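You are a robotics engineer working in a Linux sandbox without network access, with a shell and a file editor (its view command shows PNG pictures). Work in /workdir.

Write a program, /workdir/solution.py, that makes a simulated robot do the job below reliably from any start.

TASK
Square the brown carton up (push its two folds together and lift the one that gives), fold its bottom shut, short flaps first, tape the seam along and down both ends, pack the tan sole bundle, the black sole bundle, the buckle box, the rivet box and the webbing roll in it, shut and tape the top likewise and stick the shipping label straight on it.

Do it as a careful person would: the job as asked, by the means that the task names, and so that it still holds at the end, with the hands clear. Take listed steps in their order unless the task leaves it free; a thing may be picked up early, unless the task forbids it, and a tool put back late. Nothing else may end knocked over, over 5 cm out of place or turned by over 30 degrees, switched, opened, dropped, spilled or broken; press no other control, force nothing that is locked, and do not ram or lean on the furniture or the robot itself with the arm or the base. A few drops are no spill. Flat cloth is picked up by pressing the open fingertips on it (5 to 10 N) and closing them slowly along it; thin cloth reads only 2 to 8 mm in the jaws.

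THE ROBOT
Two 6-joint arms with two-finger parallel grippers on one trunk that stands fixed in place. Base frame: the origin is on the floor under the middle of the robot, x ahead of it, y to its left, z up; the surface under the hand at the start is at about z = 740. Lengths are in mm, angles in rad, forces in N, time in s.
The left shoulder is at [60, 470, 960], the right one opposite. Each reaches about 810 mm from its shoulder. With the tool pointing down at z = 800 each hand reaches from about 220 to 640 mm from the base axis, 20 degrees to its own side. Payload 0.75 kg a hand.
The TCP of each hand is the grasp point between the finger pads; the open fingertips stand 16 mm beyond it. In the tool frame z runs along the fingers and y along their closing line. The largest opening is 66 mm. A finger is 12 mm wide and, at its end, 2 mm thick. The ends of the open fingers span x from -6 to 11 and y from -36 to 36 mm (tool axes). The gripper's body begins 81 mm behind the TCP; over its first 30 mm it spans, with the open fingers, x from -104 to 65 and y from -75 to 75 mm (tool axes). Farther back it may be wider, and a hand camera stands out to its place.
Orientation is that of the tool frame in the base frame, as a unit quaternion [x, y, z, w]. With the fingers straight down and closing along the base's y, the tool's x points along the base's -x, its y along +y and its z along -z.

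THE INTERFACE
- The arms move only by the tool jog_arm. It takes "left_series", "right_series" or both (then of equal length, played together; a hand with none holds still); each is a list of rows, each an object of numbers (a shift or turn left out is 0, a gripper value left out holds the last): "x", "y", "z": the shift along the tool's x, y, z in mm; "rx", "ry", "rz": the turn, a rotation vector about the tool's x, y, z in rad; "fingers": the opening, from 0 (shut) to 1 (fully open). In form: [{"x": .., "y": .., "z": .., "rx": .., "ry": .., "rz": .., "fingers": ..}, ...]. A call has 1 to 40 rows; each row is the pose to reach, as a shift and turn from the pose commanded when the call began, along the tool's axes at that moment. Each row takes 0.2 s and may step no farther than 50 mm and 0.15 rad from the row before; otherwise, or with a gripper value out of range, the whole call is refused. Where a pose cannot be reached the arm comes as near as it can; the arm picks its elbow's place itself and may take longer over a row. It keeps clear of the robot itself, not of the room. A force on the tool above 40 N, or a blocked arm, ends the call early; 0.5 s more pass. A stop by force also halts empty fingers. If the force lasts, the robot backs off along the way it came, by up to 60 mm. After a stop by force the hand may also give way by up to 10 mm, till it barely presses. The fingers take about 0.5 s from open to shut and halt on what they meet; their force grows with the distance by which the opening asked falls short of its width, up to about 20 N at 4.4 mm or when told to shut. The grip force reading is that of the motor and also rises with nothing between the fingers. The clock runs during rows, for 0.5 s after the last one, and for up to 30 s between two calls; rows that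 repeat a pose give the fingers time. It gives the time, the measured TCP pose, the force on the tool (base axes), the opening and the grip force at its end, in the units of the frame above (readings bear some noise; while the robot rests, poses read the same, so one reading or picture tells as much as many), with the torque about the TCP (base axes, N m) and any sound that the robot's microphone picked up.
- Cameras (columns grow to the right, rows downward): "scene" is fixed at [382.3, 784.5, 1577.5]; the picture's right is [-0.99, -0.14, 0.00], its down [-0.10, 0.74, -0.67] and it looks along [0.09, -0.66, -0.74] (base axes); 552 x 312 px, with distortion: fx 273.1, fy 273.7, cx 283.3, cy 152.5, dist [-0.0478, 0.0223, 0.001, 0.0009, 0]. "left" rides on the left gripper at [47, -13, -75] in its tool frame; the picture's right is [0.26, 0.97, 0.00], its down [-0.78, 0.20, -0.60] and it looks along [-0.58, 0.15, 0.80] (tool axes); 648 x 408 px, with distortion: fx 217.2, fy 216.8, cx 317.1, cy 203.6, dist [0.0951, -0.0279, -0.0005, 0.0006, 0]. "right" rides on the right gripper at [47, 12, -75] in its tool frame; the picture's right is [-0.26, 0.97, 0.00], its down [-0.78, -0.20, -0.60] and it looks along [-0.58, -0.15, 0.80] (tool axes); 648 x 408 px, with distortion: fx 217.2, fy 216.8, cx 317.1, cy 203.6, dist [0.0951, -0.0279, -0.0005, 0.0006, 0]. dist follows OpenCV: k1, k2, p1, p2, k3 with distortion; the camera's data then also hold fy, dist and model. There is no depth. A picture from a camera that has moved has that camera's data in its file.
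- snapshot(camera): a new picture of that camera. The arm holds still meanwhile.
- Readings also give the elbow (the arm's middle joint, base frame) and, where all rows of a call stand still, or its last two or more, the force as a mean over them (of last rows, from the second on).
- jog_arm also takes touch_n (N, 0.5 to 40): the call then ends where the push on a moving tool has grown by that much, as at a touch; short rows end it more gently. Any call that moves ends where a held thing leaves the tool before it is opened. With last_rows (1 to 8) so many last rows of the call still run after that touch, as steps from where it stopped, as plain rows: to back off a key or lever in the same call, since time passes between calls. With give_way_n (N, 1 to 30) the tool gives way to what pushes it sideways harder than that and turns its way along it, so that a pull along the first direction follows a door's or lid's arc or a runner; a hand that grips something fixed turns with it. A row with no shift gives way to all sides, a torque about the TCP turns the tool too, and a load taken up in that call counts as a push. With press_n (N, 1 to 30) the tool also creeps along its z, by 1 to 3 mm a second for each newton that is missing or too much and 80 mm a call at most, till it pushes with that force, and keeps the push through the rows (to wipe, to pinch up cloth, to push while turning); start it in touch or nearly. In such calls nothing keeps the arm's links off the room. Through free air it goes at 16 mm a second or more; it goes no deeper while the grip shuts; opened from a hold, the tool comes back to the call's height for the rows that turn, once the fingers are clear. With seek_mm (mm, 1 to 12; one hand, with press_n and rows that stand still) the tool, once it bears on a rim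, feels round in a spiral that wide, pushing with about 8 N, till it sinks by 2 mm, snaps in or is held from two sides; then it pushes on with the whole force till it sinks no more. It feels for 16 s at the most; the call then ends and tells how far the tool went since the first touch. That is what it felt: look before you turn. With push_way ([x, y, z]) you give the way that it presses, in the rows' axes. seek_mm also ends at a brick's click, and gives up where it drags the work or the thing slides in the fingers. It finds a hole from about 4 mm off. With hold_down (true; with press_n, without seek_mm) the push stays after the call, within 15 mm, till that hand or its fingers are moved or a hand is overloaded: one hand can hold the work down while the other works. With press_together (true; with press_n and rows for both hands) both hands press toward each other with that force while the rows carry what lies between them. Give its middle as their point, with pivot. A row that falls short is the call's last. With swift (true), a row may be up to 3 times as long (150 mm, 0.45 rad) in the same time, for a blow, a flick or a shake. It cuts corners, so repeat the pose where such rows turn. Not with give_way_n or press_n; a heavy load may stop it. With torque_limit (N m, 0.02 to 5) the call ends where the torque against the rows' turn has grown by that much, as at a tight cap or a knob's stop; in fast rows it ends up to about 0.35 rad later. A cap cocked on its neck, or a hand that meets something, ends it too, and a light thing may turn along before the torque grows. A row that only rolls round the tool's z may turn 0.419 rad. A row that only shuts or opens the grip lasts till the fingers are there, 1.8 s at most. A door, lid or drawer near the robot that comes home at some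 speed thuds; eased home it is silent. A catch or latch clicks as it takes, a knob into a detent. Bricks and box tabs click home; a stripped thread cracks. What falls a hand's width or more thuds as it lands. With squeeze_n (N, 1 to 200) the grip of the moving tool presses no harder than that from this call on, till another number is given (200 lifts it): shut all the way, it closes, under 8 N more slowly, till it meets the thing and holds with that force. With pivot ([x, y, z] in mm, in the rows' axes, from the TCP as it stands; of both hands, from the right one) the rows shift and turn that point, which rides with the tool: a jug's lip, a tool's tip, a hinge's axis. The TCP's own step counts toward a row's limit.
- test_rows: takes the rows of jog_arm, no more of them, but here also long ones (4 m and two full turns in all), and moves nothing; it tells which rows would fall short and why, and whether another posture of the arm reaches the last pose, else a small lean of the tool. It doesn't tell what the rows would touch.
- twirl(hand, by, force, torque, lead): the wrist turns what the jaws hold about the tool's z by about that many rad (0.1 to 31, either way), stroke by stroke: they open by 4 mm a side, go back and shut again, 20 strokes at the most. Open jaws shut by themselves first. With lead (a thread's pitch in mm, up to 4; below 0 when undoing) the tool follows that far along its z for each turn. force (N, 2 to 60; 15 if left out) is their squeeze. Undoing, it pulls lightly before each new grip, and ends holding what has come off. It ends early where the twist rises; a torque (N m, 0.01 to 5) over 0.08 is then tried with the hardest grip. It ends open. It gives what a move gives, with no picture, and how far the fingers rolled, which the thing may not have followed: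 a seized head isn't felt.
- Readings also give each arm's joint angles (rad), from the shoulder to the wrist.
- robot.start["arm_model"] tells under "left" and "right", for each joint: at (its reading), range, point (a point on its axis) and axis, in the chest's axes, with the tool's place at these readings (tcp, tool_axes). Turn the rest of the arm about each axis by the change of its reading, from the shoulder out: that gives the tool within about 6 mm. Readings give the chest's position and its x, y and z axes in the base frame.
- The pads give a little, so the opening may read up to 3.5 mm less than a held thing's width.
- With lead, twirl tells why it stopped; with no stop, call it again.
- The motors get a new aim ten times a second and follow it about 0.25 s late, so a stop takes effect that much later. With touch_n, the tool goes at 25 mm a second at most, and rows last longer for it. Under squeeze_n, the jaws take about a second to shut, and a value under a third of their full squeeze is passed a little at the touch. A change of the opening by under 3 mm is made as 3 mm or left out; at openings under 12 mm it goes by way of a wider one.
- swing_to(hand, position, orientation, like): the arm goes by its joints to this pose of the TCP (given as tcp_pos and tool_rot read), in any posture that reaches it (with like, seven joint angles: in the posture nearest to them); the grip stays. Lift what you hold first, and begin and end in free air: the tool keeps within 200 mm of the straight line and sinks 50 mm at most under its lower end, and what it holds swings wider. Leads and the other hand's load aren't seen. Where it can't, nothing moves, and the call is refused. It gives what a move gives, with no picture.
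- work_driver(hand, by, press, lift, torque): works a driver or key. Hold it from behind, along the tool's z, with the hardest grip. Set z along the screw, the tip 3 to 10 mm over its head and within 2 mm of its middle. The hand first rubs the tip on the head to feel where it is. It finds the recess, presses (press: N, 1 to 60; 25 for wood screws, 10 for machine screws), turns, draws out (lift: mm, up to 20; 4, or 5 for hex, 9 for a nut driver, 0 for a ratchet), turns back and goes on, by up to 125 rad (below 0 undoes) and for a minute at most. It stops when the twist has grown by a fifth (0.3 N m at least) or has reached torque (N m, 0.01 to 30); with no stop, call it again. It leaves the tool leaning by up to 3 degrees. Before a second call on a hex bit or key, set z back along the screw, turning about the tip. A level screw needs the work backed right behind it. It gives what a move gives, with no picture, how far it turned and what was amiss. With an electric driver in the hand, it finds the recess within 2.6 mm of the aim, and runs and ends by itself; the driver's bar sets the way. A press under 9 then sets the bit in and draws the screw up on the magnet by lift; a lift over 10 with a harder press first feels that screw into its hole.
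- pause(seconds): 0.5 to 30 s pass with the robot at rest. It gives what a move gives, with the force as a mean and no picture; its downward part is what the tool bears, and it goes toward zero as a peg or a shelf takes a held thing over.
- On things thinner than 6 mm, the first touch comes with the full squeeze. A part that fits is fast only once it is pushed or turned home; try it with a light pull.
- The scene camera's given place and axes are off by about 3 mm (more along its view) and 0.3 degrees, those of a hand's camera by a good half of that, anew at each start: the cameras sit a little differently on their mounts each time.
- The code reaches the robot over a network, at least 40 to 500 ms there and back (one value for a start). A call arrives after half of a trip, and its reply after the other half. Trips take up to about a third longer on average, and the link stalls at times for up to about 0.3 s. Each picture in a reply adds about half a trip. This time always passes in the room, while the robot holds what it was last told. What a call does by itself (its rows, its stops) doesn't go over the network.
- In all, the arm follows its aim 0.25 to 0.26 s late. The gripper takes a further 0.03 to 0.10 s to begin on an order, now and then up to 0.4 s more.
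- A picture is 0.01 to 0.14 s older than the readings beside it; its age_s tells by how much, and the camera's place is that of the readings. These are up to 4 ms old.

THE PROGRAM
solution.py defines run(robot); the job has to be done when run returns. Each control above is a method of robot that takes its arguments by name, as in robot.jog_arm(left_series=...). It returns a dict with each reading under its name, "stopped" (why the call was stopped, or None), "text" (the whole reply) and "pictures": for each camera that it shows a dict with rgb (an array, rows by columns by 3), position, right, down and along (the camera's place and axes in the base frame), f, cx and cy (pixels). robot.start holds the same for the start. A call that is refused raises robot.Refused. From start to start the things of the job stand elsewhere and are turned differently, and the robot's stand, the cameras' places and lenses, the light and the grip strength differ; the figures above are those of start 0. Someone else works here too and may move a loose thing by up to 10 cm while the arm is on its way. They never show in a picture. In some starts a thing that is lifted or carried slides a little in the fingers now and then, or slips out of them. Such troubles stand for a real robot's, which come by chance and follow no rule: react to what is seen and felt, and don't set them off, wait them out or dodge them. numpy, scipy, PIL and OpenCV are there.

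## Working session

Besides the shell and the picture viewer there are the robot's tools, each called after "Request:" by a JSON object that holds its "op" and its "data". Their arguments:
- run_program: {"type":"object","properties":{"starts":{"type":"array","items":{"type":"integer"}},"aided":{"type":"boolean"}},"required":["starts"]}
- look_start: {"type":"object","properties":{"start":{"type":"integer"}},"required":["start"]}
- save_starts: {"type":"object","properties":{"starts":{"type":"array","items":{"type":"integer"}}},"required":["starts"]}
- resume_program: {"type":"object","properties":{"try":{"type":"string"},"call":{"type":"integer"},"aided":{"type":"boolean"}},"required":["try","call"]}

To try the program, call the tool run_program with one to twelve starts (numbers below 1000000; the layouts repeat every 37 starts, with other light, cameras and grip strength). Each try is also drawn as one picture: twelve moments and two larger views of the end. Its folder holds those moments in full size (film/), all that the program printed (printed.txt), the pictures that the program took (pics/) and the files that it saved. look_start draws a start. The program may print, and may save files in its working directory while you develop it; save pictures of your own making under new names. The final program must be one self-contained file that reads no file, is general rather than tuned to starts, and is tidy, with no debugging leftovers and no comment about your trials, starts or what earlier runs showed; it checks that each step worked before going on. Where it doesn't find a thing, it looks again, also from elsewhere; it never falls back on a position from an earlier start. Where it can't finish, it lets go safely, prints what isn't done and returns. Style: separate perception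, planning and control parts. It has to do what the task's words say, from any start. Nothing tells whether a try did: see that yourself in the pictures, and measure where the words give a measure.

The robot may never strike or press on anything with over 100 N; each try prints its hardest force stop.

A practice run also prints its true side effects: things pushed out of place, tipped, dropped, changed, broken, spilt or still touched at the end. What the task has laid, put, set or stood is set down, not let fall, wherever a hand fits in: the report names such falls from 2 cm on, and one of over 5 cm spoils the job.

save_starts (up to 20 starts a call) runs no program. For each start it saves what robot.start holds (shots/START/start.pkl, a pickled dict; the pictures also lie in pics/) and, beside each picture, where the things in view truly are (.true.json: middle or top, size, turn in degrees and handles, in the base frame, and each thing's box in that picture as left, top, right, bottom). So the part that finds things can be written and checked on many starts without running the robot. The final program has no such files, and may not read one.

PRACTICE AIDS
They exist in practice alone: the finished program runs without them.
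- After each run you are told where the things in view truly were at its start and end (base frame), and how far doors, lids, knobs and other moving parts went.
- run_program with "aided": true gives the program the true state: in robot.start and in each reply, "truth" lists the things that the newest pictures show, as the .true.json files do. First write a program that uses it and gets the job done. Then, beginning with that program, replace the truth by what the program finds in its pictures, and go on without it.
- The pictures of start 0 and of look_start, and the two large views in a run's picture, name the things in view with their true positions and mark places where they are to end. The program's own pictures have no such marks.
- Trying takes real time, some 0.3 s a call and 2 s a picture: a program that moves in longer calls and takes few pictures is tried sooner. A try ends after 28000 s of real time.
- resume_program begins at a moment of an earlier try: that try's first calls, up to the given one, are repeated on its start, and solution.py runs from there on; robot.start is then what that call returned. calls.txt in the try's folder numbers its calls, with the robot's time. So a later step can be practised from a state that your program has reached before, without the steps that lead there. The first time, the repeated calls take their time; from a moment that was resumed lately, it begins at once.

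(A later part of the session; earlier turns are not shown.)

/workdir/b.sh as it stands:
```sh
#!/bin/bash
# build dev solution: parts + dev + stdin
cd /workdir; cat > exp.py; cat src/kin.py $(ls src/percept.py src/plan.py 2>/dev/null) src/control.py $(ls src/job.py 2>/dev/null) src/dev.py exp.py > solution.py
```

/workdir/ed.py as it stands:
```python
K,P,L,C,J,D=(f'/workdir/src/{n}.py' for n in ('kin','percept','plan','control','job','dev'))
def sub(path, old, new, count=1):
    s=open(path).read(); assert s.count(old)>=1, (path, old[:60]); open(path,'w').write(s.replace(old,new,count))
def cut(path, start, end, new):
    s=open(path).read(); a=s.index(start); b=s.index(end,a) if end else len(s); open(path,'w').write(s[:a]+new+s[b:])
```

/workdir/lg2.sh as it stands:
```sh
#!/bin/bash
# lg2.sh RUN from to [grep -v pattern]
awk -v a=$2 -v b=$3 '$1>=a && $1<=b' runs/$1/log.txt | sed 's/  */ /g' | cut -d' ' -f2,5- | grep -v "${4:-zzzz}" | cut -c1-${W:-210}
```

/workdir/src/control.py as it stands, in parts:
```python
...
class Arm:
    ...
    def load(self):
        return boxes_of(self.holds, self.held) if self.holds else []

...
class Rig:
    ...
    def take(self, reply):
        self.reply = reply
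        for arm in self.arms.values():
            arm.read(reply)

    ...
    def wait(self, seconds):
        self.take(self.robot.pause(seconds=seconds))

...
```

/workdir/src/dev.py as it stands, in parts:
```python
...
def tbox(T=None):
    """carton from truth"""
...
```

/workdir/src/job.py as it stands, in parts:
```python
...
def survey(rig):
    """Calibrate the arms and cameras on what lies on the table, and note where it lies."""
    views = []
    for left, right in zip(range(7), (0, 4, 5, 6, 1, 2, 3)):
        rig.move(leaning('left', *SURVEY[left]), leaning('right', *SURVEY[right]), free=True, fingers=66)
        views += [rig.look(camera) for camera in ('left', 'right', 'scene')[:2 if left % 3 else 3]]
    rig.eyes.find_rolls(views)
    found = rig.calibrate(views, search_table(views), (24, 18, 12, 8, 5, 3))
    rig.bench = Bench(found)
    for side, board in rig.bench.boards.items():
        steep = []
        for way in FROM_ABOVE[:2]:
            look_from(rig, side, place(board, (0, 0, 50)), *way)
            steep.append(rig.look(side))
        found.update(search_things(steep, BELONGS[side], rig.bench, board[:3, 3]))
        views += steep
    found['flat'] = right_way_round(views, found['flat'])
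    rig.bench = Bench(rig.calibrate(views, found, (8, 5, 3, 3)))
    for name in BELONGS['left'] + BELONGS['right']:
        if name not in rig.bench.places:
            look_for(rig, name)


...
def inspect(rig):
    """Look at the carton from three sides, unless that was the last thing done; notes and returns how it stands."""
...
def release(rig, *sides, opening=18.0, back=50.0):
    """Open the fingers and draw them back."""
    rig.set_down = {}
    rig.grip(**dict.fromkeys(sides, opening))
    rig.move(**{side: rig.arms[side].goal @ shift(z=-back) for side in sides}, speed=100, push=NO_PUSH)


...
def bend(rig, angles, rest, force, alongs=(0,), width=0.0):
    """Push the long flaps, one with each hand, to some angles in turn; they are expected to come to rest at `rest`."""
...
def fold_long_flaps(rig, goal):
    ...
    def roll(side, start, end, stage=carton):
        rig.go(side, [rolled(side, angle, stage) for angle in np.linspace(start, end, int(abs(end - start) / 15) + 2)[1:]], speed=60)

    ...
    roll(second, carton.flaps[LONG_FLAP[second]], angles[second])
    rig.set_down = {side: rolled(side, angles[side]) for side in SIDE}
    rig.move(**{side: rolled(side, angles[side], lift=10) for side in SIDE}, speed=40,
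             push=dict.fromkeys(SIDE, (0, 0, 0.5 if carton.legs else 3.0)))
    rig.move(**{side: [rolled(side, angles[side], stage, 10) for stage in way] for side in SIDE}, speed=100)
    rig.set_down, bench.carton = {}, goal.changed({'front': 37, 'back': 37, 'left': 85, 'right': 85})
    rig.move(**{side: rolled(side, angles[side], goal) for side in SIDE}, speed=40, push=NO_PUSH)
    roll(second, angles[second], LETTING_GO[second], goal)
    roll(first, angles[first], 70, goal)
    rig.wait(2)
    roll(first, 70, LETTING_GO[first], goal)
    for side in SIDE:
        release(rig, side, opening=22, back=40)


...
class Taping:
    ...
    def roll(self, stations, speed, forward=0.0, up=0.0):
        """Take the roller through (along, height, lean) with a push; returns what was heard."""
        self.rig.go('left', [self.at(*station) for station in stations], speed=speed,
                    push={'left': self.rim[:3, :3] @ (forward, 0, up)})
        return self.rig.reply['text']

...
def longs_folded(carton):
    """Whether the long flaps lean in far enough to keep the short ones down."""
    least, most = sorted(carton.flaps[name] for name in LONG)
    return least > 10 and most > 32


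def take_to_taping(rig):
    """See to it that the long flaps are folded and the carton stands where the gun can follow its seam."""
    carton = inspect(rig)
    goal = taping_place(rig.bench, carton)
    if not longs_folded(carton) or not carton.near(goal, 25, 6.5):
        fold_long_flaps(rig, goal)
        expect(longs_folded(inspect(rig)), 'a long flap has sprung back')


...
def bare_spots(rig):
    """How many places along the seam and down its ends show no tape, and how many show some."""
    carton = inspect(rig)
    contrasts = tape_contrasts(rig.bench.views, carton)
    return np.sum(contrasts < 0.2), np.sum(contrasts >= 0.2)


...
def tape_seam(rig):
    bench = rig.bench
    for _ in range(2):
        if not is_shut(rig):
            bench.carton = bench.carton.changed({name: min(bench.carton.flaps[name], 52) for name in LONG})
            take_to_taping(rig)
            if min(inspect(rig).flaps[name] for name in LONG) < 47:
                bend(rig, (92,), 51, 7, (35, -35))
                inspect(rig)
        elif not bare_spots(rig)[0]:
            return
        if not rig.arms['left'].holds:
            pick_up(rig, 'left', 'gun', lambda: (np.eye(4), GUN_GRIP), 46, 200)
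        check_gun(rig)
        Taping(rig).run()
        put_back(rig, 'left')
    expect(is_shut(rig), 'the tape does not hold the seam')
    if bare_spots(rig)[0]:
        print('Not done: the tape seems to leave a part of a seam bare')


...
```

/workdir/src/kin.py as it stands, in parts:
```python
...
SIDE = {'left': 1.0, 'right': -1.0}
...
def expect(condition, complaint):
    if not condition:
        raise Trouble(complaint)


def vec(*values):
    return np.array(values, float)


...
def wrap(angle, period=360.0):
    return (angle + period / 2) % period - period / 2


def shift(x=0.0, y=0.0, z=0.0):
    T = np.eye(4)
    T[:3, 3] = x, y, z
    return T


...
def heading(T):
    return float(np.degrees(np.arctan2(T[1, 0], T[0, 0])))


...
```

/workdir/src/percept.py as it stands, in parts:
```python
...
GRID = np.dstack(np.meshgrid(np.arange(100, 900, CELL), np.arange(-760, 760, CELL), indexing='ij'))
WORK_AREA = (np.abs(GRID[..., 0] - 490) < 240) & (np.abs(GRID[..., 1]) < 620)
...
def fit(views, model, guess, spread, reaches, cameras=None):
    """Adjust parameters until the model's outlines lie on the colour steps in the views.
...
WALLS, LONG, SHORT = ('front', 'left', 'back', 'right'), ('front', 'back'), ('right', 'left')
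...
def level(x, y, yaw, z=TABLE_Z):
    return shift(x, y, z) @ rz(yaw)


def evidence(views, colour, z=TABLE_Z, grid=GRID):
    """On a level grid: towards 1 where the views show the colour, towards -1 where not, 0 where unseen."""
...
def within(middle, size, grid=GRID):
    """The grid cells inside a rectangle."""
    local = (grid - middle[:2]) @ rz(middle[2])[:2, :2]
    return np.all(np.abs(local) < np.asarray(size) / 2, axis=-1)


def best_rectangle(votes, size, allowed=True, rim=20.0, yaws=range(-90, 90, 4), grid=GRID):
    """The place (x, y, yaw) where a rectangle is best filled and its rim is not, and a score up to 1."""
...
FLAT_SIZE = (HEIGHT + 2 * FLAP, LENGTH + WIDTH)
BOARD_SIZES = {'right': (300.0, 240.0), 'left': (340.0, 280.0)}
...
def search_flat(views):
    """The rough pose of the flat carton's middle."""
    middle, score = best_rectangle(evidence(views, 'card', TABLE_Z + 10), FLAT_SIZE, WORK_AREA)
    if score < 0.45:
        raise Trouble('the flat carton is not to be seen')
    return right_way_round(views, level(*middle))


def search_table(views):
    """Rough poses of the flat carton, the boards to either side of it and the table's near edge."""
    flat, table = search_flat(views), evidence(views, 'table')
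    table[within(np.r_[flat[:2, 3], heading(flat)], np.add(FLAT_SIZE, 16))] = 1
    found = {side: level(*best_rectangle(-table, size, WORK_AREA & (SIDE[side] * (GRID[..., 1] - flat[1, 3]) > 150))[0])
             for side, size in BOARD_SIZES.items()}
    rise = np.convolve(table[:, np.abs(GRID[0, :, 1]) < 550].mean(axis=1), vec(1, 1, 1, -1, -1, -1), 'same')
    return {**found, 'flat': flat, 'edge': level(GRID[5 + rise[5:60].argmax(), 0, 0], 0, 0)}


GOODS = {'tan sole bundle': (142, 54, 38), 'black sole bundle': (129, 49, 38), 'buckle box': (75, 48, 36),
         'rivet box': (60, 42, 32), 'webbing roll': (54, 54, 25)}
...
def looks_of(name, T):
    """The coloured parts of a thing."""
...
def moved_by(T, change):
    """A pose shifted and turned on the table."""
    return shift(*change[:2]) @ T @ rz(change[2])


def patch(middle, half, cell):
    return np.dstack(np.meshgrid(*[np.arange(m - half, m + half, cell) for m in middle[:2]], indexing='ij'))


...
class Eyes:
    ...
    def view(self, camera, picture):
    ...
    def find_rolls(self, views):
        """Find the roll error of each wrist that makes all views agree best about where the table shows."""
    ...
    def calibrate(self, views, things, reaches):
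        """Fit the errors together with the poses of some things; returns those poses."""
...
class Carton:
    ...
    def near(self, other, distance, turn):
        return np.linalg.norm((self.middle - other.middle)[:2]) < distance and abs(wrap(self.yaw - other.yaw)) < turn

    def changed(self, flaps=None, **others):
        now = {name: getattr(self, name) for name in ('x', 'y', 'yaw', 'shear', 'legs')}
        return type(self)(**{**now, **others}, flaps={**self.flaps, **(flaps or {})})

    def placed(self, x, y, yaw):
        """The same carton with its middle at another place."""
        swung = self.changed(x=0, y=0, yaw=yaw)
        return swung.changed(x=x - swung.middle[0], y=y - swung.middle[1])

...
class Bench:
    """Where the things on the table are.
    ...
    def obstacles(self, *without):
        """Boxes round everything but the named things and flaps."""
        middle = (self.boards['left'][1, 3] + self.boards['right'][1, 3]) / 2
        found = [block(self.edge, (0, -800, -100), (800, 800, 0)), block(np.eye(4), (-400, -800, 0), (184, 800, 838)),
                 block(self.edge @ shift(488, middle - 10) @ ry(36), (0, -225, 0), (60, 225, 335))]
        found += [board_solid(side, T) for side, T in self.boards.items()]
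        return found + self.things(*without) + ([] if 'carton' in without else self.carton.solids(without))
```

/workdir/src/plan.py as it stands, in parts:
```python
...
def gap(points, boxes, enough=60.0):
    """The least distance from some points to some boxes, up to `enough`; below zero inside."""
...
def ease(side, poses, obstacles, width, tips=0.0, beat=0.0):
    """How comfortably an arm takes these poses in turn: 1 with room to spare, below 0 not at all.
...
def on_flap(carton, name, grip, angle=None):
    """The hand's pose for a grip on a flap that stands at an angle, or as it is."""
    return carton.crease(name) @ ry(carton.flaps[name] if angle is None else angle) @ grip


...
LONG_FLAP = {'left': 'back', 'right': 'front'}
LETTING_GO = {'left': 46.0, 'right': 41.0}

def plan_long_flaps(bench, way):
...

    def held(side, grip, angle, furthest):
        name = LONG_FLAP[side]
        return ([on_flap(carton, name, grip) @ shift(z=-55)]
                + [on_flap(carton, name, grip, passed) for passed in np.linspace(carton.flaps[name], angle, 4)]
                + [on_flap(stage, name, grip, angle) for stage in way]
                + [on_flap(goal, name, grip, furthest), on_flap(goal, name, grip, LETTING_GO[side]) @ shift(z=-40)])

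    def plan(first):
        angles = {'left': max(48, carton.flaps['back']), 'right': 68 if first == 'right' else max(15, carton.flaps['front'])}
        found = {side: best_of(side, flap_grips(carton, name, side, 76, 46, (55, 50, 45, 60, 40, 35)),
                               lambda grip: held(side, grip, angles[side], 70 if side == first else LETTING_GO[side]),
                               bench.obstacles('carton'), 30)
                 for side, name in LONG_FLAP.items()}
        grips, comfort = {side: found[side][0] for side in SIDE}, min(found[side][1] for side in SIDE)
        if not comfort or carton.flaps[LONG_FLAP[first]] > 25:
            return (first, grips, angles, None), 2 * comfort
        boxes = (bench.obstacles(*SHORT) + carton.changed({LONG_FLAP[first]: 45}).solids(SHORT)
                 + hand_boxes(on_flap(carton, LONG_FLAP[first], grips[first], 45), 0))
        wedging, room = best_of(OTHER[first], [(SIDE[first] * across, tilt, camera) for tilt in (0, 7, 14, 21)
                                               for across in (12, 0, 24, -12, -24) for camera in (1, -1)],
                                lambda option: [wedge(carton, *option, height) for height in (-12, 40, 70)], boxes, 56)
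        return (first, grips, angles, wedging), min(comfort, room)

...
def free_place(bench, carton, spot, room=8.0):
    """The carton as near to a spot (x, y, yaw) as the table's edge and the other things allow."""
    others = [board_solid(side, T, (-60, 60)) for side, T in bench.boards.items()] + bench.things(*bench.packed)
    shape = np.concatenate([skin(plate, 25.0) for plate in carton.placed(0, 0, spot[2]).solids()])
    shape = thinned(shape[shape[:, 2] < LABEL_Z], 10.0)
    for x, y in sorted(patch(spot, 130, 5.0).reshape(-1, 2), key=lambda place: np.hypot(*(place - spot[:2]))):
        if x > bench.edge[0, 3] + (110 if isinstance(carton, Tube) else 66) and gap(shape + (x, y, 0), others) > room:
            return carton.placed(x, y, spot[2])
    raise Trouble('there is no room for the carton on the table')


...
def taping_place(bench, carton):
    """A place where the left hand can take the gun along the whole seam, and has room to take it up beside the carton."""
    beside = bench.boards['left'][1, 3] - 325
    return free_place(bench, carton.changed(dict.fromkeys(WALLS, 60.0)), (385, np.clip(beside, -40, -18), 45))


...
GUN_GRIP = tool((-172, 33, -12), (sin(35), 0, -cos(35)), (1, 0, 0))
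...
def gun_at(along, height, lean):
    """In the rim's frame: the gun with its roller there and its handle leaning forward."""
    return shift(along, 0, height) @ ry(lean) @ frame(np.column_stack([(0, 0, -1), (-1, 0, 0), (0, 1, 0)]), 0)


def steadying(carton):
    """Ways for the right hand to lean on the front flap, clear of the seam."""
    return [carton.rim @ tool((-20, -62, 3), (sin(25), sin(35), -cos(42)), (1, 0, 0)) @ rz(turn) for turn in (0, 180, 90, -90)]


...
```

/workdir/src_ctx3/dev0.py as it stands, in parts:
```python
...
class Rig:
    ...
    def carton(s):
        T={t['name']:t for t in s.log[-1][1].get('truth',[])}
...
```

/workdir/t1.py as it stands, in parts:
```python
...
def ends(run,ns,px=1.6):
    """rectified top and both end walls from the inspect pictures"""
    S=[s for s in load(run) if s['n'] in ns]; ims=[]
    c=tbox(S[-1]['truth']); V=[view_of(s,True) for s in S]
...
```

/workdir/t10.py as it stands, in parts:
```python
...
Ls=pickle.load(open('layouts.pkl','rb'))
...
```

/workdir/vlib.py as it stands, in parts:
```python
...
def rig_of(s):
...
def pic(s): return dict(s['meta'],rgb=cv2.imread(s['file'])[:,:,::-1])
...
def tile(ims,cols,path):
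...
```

```bash
cd /workdir && python3 - <<'E'
from ed import *
cut(P,'def search_table(views):','GOODS = {','''def search_board(views, side, votes, allowed):
    """The pose of a board; as it is nearly square, its outline is fitted both ways round."""
    def fitted(yaws):
        T = level(*best_rectangle(votes, BOARD_SIZES[side], allowed, yaws=yaws)[0])
        change, tally = fit(views, lambda change: looks_of(side, moved_by(T, change)), np.zeros(3), vec(20, 20, 6), (16, 10, 6))
        return tally[..., 1].sum(), moved_by(T, change)

    return max(map(fitted, (range(-44, 45, 4), range(48, 135, 4))), key=lambda found: found[0])[1]


def search_table(views):
    """Rough poses of the flat carton, the boards to either side of it and the table's near edge."""
    flat, table = search_flat(views), evidence(views, 'table')
    table[within(np.r_[flat[:2, 3], heading(flat)], np.add(FLAT_SIZE, 16))] = 1
    found = {side: search_board(views, side, -table, WORK_AREA & (SIDE[side] * (GRID[..., 1] - flat[1, 3]) > 150)) for side in SIDE}
    rise = np.convolve(table[:, np.abs(GRID[0, :, 1]) < 550].mean(axis=1), vec(1, 1, 1, -1, -1, -1), 'same')
    return {**found, 'flat': flat, 'edge': level(GRID[5 + rise[5:60].argmax(), 0, 0], 0, 0)}


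''')
sub(J,'''    found = rig.calibrate(views, search_table(views), (24, 18, 12, 8, 5, 3))
''','''    rig.calibrate(views, search_table(views), (24, 18, 12, 8, 5, 3))
    found = rig.calibrate(views, search_table(views), (12, 8, 5, 3))
''')
sub(J,'''    roll(first, angles[first], 70, goal)
    rig.wait(2)
    roll(first, 70, LETTING_GO[first], goal)
    for side in SIDE:
        release(rig, side, opening=22, back=40)
''','''    for side, angle in ((first, angles[first]), (second, LETTING_GO[second])):
        roll(side, angle, FURTHEST[side], goal)
        rig.wait(2)
        roll(side, FURTHEST[side], LETTING_GO[side], goal)
        release(rig, side, opening=22, back=40)
''')
sub(L,"LETTING_GO = {'left': 46.0, 'right': 41.0}","FURTHEST, LETTING_GO = {'left': 70.0, 'right': 66.0}, {'left': 46.0, 'right': 38.0}")
sub(L,'''    def held(side, grip, angle, furthest):''','''    def held(side, grip, angle):''')
sub(L,'''on_flap(goal, name, grip, furthest),''','''on_flap(goal, name, grip, FURTHEST[side]),''')
sub(L,'''                               lambda grip: held(side, grip, angles[side], 70 if side == first else LETTING_GO[side]),
                               bench.obstacles('carton'), 30)''','''                               lambda grip: held(side, grip, angles[side]), bench.obstacles('carton'), 30)''')
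sub(L,'''    beside = bench.boards['left'][1, 3] - 325
    return free_place(bench, carton.changed(dict.fromkeys(WALLS, 60.0)), (385, np.clip(beside, -40, -18), 45))''','''    y = np.clip(bench.boards['left'][1, 3] - 325, -40, -18)
    return free_place(bench, carton.changed(dict.fromkeys(WALLS, 60.0)), (385, y, 46 + y / 10))''')
E
cat > t17.py <<'E'
"""offline survey calibration on logged pictures"""
from t10 import *
import os,time
for run in sys.argv[1:]:
    k=int(run.split('start')[1])%37; t=Bench(Ls[k]); m0=pickle.load(open(f'runs/{run}/mark_s0.pkl','rb')); m=pickle.load(open(f'runs/{run}/mark_s1.pkl','rb')); S=[s for s in load(run) if 0<s['n']<=m['n']][:17]
    S[0]['state']=m0['state']; r=rig_of(S[0]); V=[]
    for s in S: r.take(s['reading']); V.append(r.eyes.view(s['cam'],pic(s)))
    t0=time.time(); r.eyes.find_rolls(V); out=[]
    for reaches in ((24, 18, 12, 8, 5, 3),(12,8,5,3)):
        f=r.calibrate(V,search_table(V),reaches); out+=[np.r_[(f[s]-t.boards[s])[:2,3],wrap(heading(f[s])-heading(t.boards[s]),180)].round().astype(int).tolist() for s in SIDE]
        F=f['flat']@shift(y=80); tb=tbox(S[-1]['truth']); out.append((F[:2,3]-(tb.x,tb.y)).round().tolist())
    print(run,*out,f'{time.time()-t0:.0f}s')
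E
(python3 t17.py 073_start7 081_start56 081_start65 081_start67 > /tmp/a.txt &  python3 t17.py 081_start59 074_start6 081_start42 074_start14 > /tmp/b.txt; wait; cat /tmp/a.txt /tmp/b.txt); grep -n "search_table\|def calibrate" mock.py
```

```text
073_start7 [8, -3, -1] [5, -3, -1] [4.0, -0.0] [7, -3, -1] [5, -3, -1] [3.0, 0.0] 13s
081_start56 [7, -1, 0] [8, 0, 0] [4.0, 1.0] [8, 0, 0] [8, 0, 0] [5.0, 1.0] 13s
081_start65 [3, -1, -1] [1, -3, 0] [-1.0, 1.0] [3, -1, -1] [1, -3, 0] [-1.0, 1.0] 13s
081_start67 [-2, -3, 0] [-6, -4, 0] [-6.0, -2.0] [-2, -3, 0] [-6, -3, 0] [-7.0, -1.0] 14s
081_start59 [3, -2, 0] [2, -3, 0] [-0.0, -2.0] [3, -2, 0] [2, -3, 0] [-0.0, -2.0] 14s
074_start6 [0, 0, 0] [1, 0, 0] [0.0, -2.0] [1, -1, 0] [0, 0, 0] [0.0, -3.0] 12s
081_start42 [9, -4, -1] [3, -4, 0] [4.0, -2.0] [10, -5, -1] [4, -5, -1] [6.0, -3.0] 13s
074_start14 [0, 1, 0] [0, 1, 0] [-0.0, -1.0] [1, 1, 0] [0, -2, 0] [-0.0, -1.0] 13s
```

```bash
cd /workdir && python3 - <<'E'
from ed import *
sub(L,'''    for x, y in sorted(patch(spot, 130, 5.0).reshape(-1, 2), key=lambda place: np.hypot(*(place - spot[:2]))):
        if x > bench.edge[0, 3] + (110 if isinstance(carton, Tube) else 66) and gap(shape + (x, y, 0), others) > room:
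            return carton.placed(x, y, spot[2])
''','''    spots = sorted(patch(spot, 130, 5.0).reshape(-1, 2), key=lambda place: np.hypot(*(place - spot[:2])))
    for least in (room, room - 4, room - 8):
        for x, y in spots:
            if x > bench.edge[0, 3] + (110 if isinstance(carton, Tube) else 66) and gap(shape + (x, y, 0), others) > least:
                return carton.placed(x, y, spot[2])
''')
sub(L,'''def steadying(carton):''','''def gun_reaches(carton):
    """Whether the left arm can take the gun to both ends of the seam."""
    ways = [gun_at(*station) for station in ((-150, -43, 0), (108, 14, 60), (134, 6, 77), (126, -36, 77))]
    return ease('left', [carton.rim @ T @ GUN_GRIP for T in ways], [], 22) > 0.1


def steadying(carton):''')
sub(J,'''    if not longs_folded(carton) or not carton.near(goal, 25, 6.5):''','''    if not (longs_folded(carton) and carton.near(goal, 25, 8) and gun_reaches(carton)):''')
sub(J,'''            if min(inspect(rig).flaps[name] for name in LONG) < 47:
                bend(rig, (92,), 51, 7, (35, -35))
                inspect(rig)
''','''            if min(inspect(rig).flaps[name] for name in LONG) < 47:
                bend(rig, (92,), 51, 7, (35, -35))
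            expect(gun_reaches(inspect(rig)), 'the carton has turned out of reach of the gun')
''')
sub(J,'return least > 10 and most > 32','return least > 10 and most > 28')
E
grep -n ' tape \|== [34]\|snap\|Not done' runs/081_start42/log.txt | cut -c1-160; grep -h ' tape ' runs/081_start{59,62,67}/log.txt | cut -c1-120; cat t1.py; n=$(grep 'pick_up right buckle' runs/081_start67/log.txt | awk '{print $1}'); W=200 ./lg2.sh 081_start67 $n $((n+30)) share
```

```text
65: 208  423s  7.6m == 3 taping the bottom
120: 313  648s 11.2m    !! heard: snap
130: 332  692s 11.9m    tape 0.9 0.9 0.8 0.8 0.8 0.8 0.8 0.8 0.8 0.8 0.8 0.7 0.8 0.2 0.2
131: 332  692s 11.9m    tape 0.9 0.9 0.8 0.8 0.8 0.8 0.8 0.8 0.8 0.8 0.8 0.7 0.8 0.2 0.2
165: 382  810s 14.0m    !! heard: snap
175: 400  853s 14.7m    tape 0.9 0.9 0.8 0.8 0.8 0.8 0.8 0.8 0.8 0.8 0.8 0.8 0.8 0.2 0.2
176: 400  853s 14.7m    tape 0.9 0.9 0.8 0.8 0.8 0.8 0.8 0.8 0.8 0.8 0.8 0.8 0.8 0.2 0.2
177: 400  853s 14.7m == 4 turning the carton over
 328  539s  9.8m    tape 0.9 0.9 0.6 0.6 0.7 0.7 0.7 0.7 0.7 0.7 0.7 0.7 0.7 0.3 0.3
 328  539s  9.8m    tape 0.9 0.9 0.6 0.6 0.7 0.7 0.7 0.7 0.7 0.7 0.7 0.7 0.7 0.3 0.3
 431  900s 14.6m    tape 0.9 0.9 0.8 0.8 0.8 0.8 0.8 0.8 0.8 0.8 0.8 0.8 0.8 0.3 0.2
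 431  900s 14.6m    tape 0.9 0.9 0.8 0.8 0.8 0.8 0.8 0.8 0.8 0.8 0.8 0.8 0.8 0.3 0.2
 472  794s 13.2m    tape 0.9 0.9 0.5 0.6 0.6 0.7 0.7 0.7 0.7 0.7 0.7 0.7 0.7 0.3 0.2
 472  794s 13.2m    tape 0.9 0.9 0.5 0.6 0.6 0.7 0.7 0.7 0.7 0.7 0.7 0.7 0.7 0.3 0.2
from vlib import *
def ends(run,ns,px=1.6):
    """rectified top and both end walls from the inspect pictures"""
    S=[s for s in load(run) if s['n'] in ns]; ims=[]
    c=tbox(S[-1]['truth']); V=[view_of(s,True) for s in S]
    for F,box in ((shift(-113.5,0,0)@ry(-90)@rz(-90),(-70,70,-100,10)),(np.eye(4),(-125,125,-85,85)),(shift(113.5,0,0)@ry(90)@rz(90),(-70,70,-100,10))):
        T=c.rim@F; v=max(V,key=lambda v:unit(v.pose[:3,3]-T[:3,3])@T[:3,2]*(1.5-v.sample(v.hidden,v.project(T[None,:3,3])[0][None],1)[0,0])); ims.append(face(v,T,*box,px if box[1]<100 else 1.05))
    print(run,ns,np.round(tape_contrasts(V,c),2).tolist())
    H=max(i.shape[0] for i in ims); return np.hstack([np.pad(i,((0,H-i.shape[0]),(0,4),(0,0))) for i in ims])
if __name__=='__main__':
    tile([ends('073_start1',range(275,278)),ends('073_start1',range(639,642)),ends('073_start7',range(319,322)),ends('073_start7',range(702,705))],1,'v/a.png')
588 in black sole bundle True ([390.0, -94.0, 766.0], 0)
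588 > pick_up right buckle box
592 refine buckle box [-7, -1, 0, 0] from [-7, 1, 0, 1]
594 refine buckle box [-5, -1, -9, 1] from [-7, -1, -9, 0]
598 grip r tip[ 553 -340 762] lag[ 0 -1 -1] F[-2 0 2] w47
599 INHAND buckle box [-7. 1. -8.] tilt 0 w 47.2
599 done U 387,-48 h89.7 sh90 f-43 l0 b-41 r0
599 > put_in
609 MOVED buckle box [ 0. -1. -24.] [420.0, -42.0, 762.0] -90.0 0
609 grip r tip[414 -43 778] lag[0 0 2] F[-4 -2 3] w61
610 done U 387,-48 h89.7 sh90 f-43 l0 b-41 r0
611 in buckle box True ([420.0, -42.0, 762.0], 0)
611 > pick_up right rivet box
615 refine rivet box [-7, -1, 0, 0] from [-7, 0, 0, 0]
617 refine rivet box [-6, -1, -9, 0] from [-7, -1, -9, 0]
```

```bash
cd /workdir && python3 -c "
from t1 import *
tile([ends('081_start42',range(330,333)),ends('081_start42',range(398,401)),ends('081_start59',range(326,329)),ends('081_start62',range(429,432))],1,'v/a.png')"
```

```text
081_start42 range(330, 333) [0.86, 0.9, 0.29, 0.34, 0.3, 0.38, 0.44, 0.48, 0.53, 0.57, 0.6, 0.63, nan, 0.2, 0.19]
081_start42 range(398, 401) [0.87, 0.9, 0.3, 0.36, 0.31, 0.38, 0.43, 0.48, 0.53, 0.57, 0.61, 0.62, nan, 0.2, 0.18]
081_start59 range(326, 329) [0.89, 0.91, 0.55, 0.48, nan, nan, nan, nan, nan, nan, nan, nan, 0.66, 0.29, 0.26]
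081_start62 range(429, 432) [0.94, 0.94, 0.8, 0.51, nan, nan, nan, nan, nan, nan, nan, nan, nan, nan, 0.24]
```

View /workdir/v/a.png

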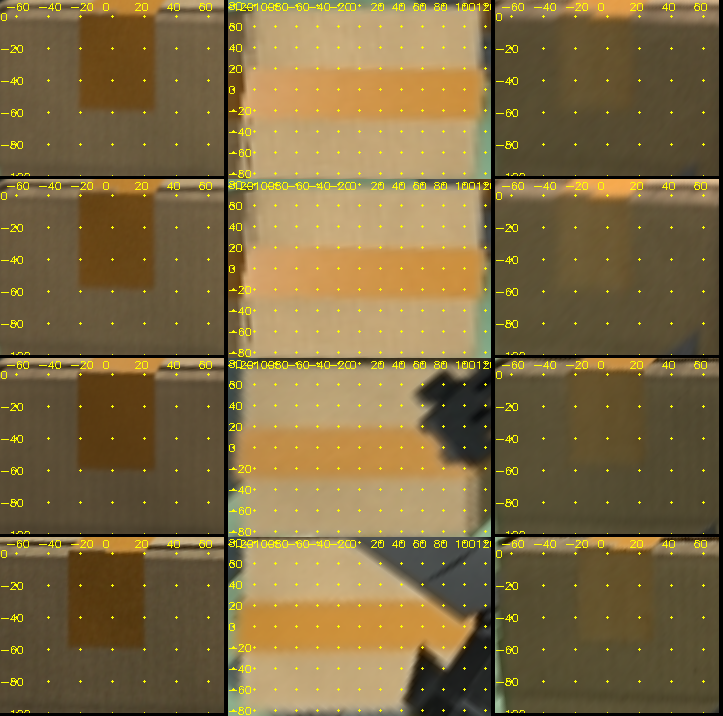

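```bash
cd /workdir && python3 - <<'E'
from ed import *
sub(J,'return np.sum(contrasts < 0.2), np.sum(contrasts >= 0.2)','return np.sum(contrasts < 0.09), np.sum(contrasts > 0.2)')
E
./b.sh <<'E'
AID=False
E
cat mockall.sh; cat mock.py | head -70; FLAGS=-n timeout 570 ./mockall.sh 2>&1 | tail -45 | cut -c1-200
```

```text
#!/bin/bash
# mockall.sh [starts...]
S="${@:-$(seq 0 36)}"
export OMP_NUM_THREADS=1 OPENBLAS_NUM_THREADS=1
echo $S | tr ' ' '\n' | xargs -P 2 -I{} sh -c 'python3 mock.py $FLAGS {} > /tmp/mock_{}.txt 2>&1'
for s in $S; do cat /tmp/mock_$s.txt | cut -c1-170 | tr '\n' '|' | sed 's/  */ /g' | cut -c1-420; echo; done
"""python3 mock.py [-v] starts...: plan the whole job with believed = true state"""
import sys,pickle,os,time,numpy as np
sys.path.insert(0,'/workdir'); import truthutil
def one(start,verbose):
    os.chdir('/workdir'); ns={}
    exec(compile(open('/workdir/solution.py').read(),'/workdir/solution.py','exec'),ns); ns['MOCK']=2 if verbose else 1
    N=type('N',(),{'__getattr__':lambda s,k:ns[k]})()
    class M:
        class Refused(Exception): pass
        def __init__(s):
            s.start=pickle.load(open(f'/workdir/shots/{start}/start.pkl','rb')); s.T=truthutil.things(start)
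            s.start['truth']=list(s.T.values()); s.w={'left':66,'right':66}; s.t=0
        def adopt(s,g): pass
        def rep(s):
            r=dict(s.start); r['pictures']={}; r['text']='t:'; r['t']=s.t; r['truth']=[]
            for h,a in ns['g'].arms.items():
                r[h+'_joint angles']=list(np.insert(a.q_goal,2,0)); r[h+'_grip_width']=s.w[h]
            return r
        def jog_arm(s,**k):
            s.t+=0.8+0.2*max(len(k.get(h+'_series',[])) for h in s.w)
            for h in s.w:
                prev=np.eye(4)
                for r in k.get(h+'_series',[]):
                    T=N.nudge(np.array([r[a] for a in ('x','y','z','rx','ry','rz')])); d=N.as_six(N.inv(prev)@T); prev=T
                    if np.linalg.norm(d[:3])>50 or np.linalg.norm(d[3:])>.15: print('ROW TOO LONG',d)
                    if 'fingers' in r: s.w[h]=r['fingers']*66 or ((40 if h=='right' else 22) if ns['spy'].tag=='pick_up' else 2.5)
            return s.rep()
        def pause(s,seconds): s.t+=seconds; return s.rep()
    m=M(); L=pickle.load(open('/workdir/layouts.pkl','rb'))[start%37]
    def survey(rig):
        rig.move(N.leaning('left',*N.SURVEY[0]),N.leaning('right',*N.SURVEY[0]))
        rig.bench=N.Bench(L)
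        for side,board in rig.bench.boards.items():
            for way in N.FROM_ABOVE[:2]: N.look_from(rig,side,N.place(board,(0,0,50)),*way)
    ns['STEPS'][0]=('survey',survey); ns['Rig'].look=lambda s,c:None
    rng=np.random.default_rng(start); last=[None]
    def noisy(v,e):
        if '-n' not in sys.argv or isinstance(e,N.Tube) or last[0] is not None and e.near(last[0],1,1): return e,1.0
        last[0]=e.changed(x=e.x+rng.uniform(-7,7),y=e.y+rng.uniform(-7,7),yaw=e.yaw+(rng.uniform(-4,7) if e.yaw<60 else rng.uniform(-3,4))); return last[0],1.0
    ns['carton_views']=lambda *a:[]; ns['find_carton']=noisy
    worst={}
    def watch(rig,tracks,fingers=None,*a,**k):
        if not rig.bench: return
        for h,tr in tracks.items():
            arm=rig.arms[h]; f=fingers.get(h) if isinstance(fingers,dict) else fingers
            for n,T0 in rig.bench.places.items():
                if n==watch.name: continue
                for T in tr[::2]+tr[-1:]:
                    P=np.concatenate([N.hand_points(T,arm.width if f is None else f)]+[N.place(T,N.skin(b,15.)) for b in arm.load])
                    d=N.gap(P,N.boxes_of(n,T0),10); key=(ns['spy'].tag,h[0],n[:5]); worst[key]=min(worst.get(key,9),d)
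    watch.name=None
    for f in ('pick_up','put_back','peel_label'): ns['wrapped'](f,lambda rig,*a,f=f: setattr(watch,'name',a[1] if f=='pick_up' else 'gun' if f=='put_back' else 'label'),lambda *a: setattr(watch,'name',None))
    ns['wrapped']('play',watch,None,N.Rig)
    ns['refine']=lambda v,n,T,*a: None if n=='label' and a and 'label' in ns['g'].bench.places else T
    ns['lies_in']=lambda *a:True; ns['gun_in_hand']=lambda v,T:T
    if 'tape_contrasts' in ns: ns['tape_contrasts']=lambda v,c:np.full(15,1.0*(c.flaps['front']>85))
    if '-w' in sys.argv: ns['explain']()
    ex=ns['expect']; ns['expect']=lambda c,w: None if 'missed' in w else ex(c,w)
    src=open('/workdir/solution.py').read(); a=src.index('def open_tube'); b=src.index('\ndef ',a)
    exec(src[a:b].replace('if shear > 15 or','if True or'),ns)
    os.makedirs(f'/tmp/m{start}',exist_ok=True); os.chdir(f'/tmp/m{start}'); open('log.txt','w'); t=time.time(); print(f'[{start}]',end=' ',flush=True); ns['run'](m)
    print(f'     calls {ns["spy"].n} sim {m.t:.0f}s cpu {time.time()-t:.0f}s',*[f'{"/".join(k)}:{d:.0f}' for k,d in worst.items() if d<3],flush=True)
for a in sys.argv[1:]:
    if a[0]!='-': one(int(a),'-v' in sys.argv)

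[15] 483 finished| calls 485 sim 1151s cpu 27s shift_flat/r/tan s:2 open_tube/l/gun:2|

[16] 499 finished| calls 501 sim 1199s cpu 30s|

[17] 500 finished| calls 502 sim 1189s cpu 29s open_tube/l/gun:1|

[18] 486 finished| calls 488 sim 1167s cpu 36s|

[19] 497 finished| calls 499 sim 1179s cpu 31s shift_flat/r/tan s:1 open_tube/l/gun:-2 flip/l/gun:2|

[20] 499 finished| calls 501 sim 1182s cpu 27s shift_flat/r/tan s:-1 open_tube/l/gun:-3 open_tube/r/tan s:1|

[21] 485 finished| calls 487 sim 1153s cpu 27s|

[22] 498 finished| calls 500 sim 1195s cpu 28s open_tube/l/gun:3|

[23] 487 finished| calls 489 sim 1167s cpu 28s|

[24] 497 finished| calls 499 sim 1185s cpu 28s|

[25] 484 finished| calls 486 sim 1156s cpu 27s open_tube/l/gun:-0|

[26] 485 finished| calls 487 sim 1153s cpu 25s|

[27] 484 finished| calls 486 sim 1157s cpu 26s|

[28] 498 finished| calls 500 sim 1195s cpu 33s shift_flat/r/tan s:-1 open_tube/l/gun:-2 open_tube/r/tan s:-3|

[29] 484 finished| calls 486 sim 1156s cpu 27s open_tube/l/gun:-4 open_tube/r/tan s:-0|

[30] 498 finished| calls 500 sim 1180s cpu 29s open_tube/l/gun:1|

[31] 499 finished| calls 501 sim 1184s cpu 29s open_tube/l/gun:2 flip/l/gun:2|

[32] 479 finished| calls 481 sim 1153s cpu 28s|

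[33] 486 finished| calls 488 sim 1170s cpu 27s open_tube/l/gun:3|

[34] 500 finished| calls 502 sim 1187s cpu 29s shift_flat/r/tan s:-1 open_tube/l/gun:0 open_tube/r/tan s:-3|

[35] 498 finished| calls 500 sim 1192s cpu 30s shift_flat/l/gun:3 shift_flat/r/tan s:3 open_tube/l/gun:2 open_tube/r/tan s:-3|

[36] 484 finished| calls 486 sim 1156s cpu 25s|
```

```bash
cd /workdir && for s in $(seq 0 36); do grep -L finished /tmp/mock_$s.txt; grep -h -i 'trouble' /tmp/mock_$s.txt | cut -c1-200; done
```

```text
(no output)
```

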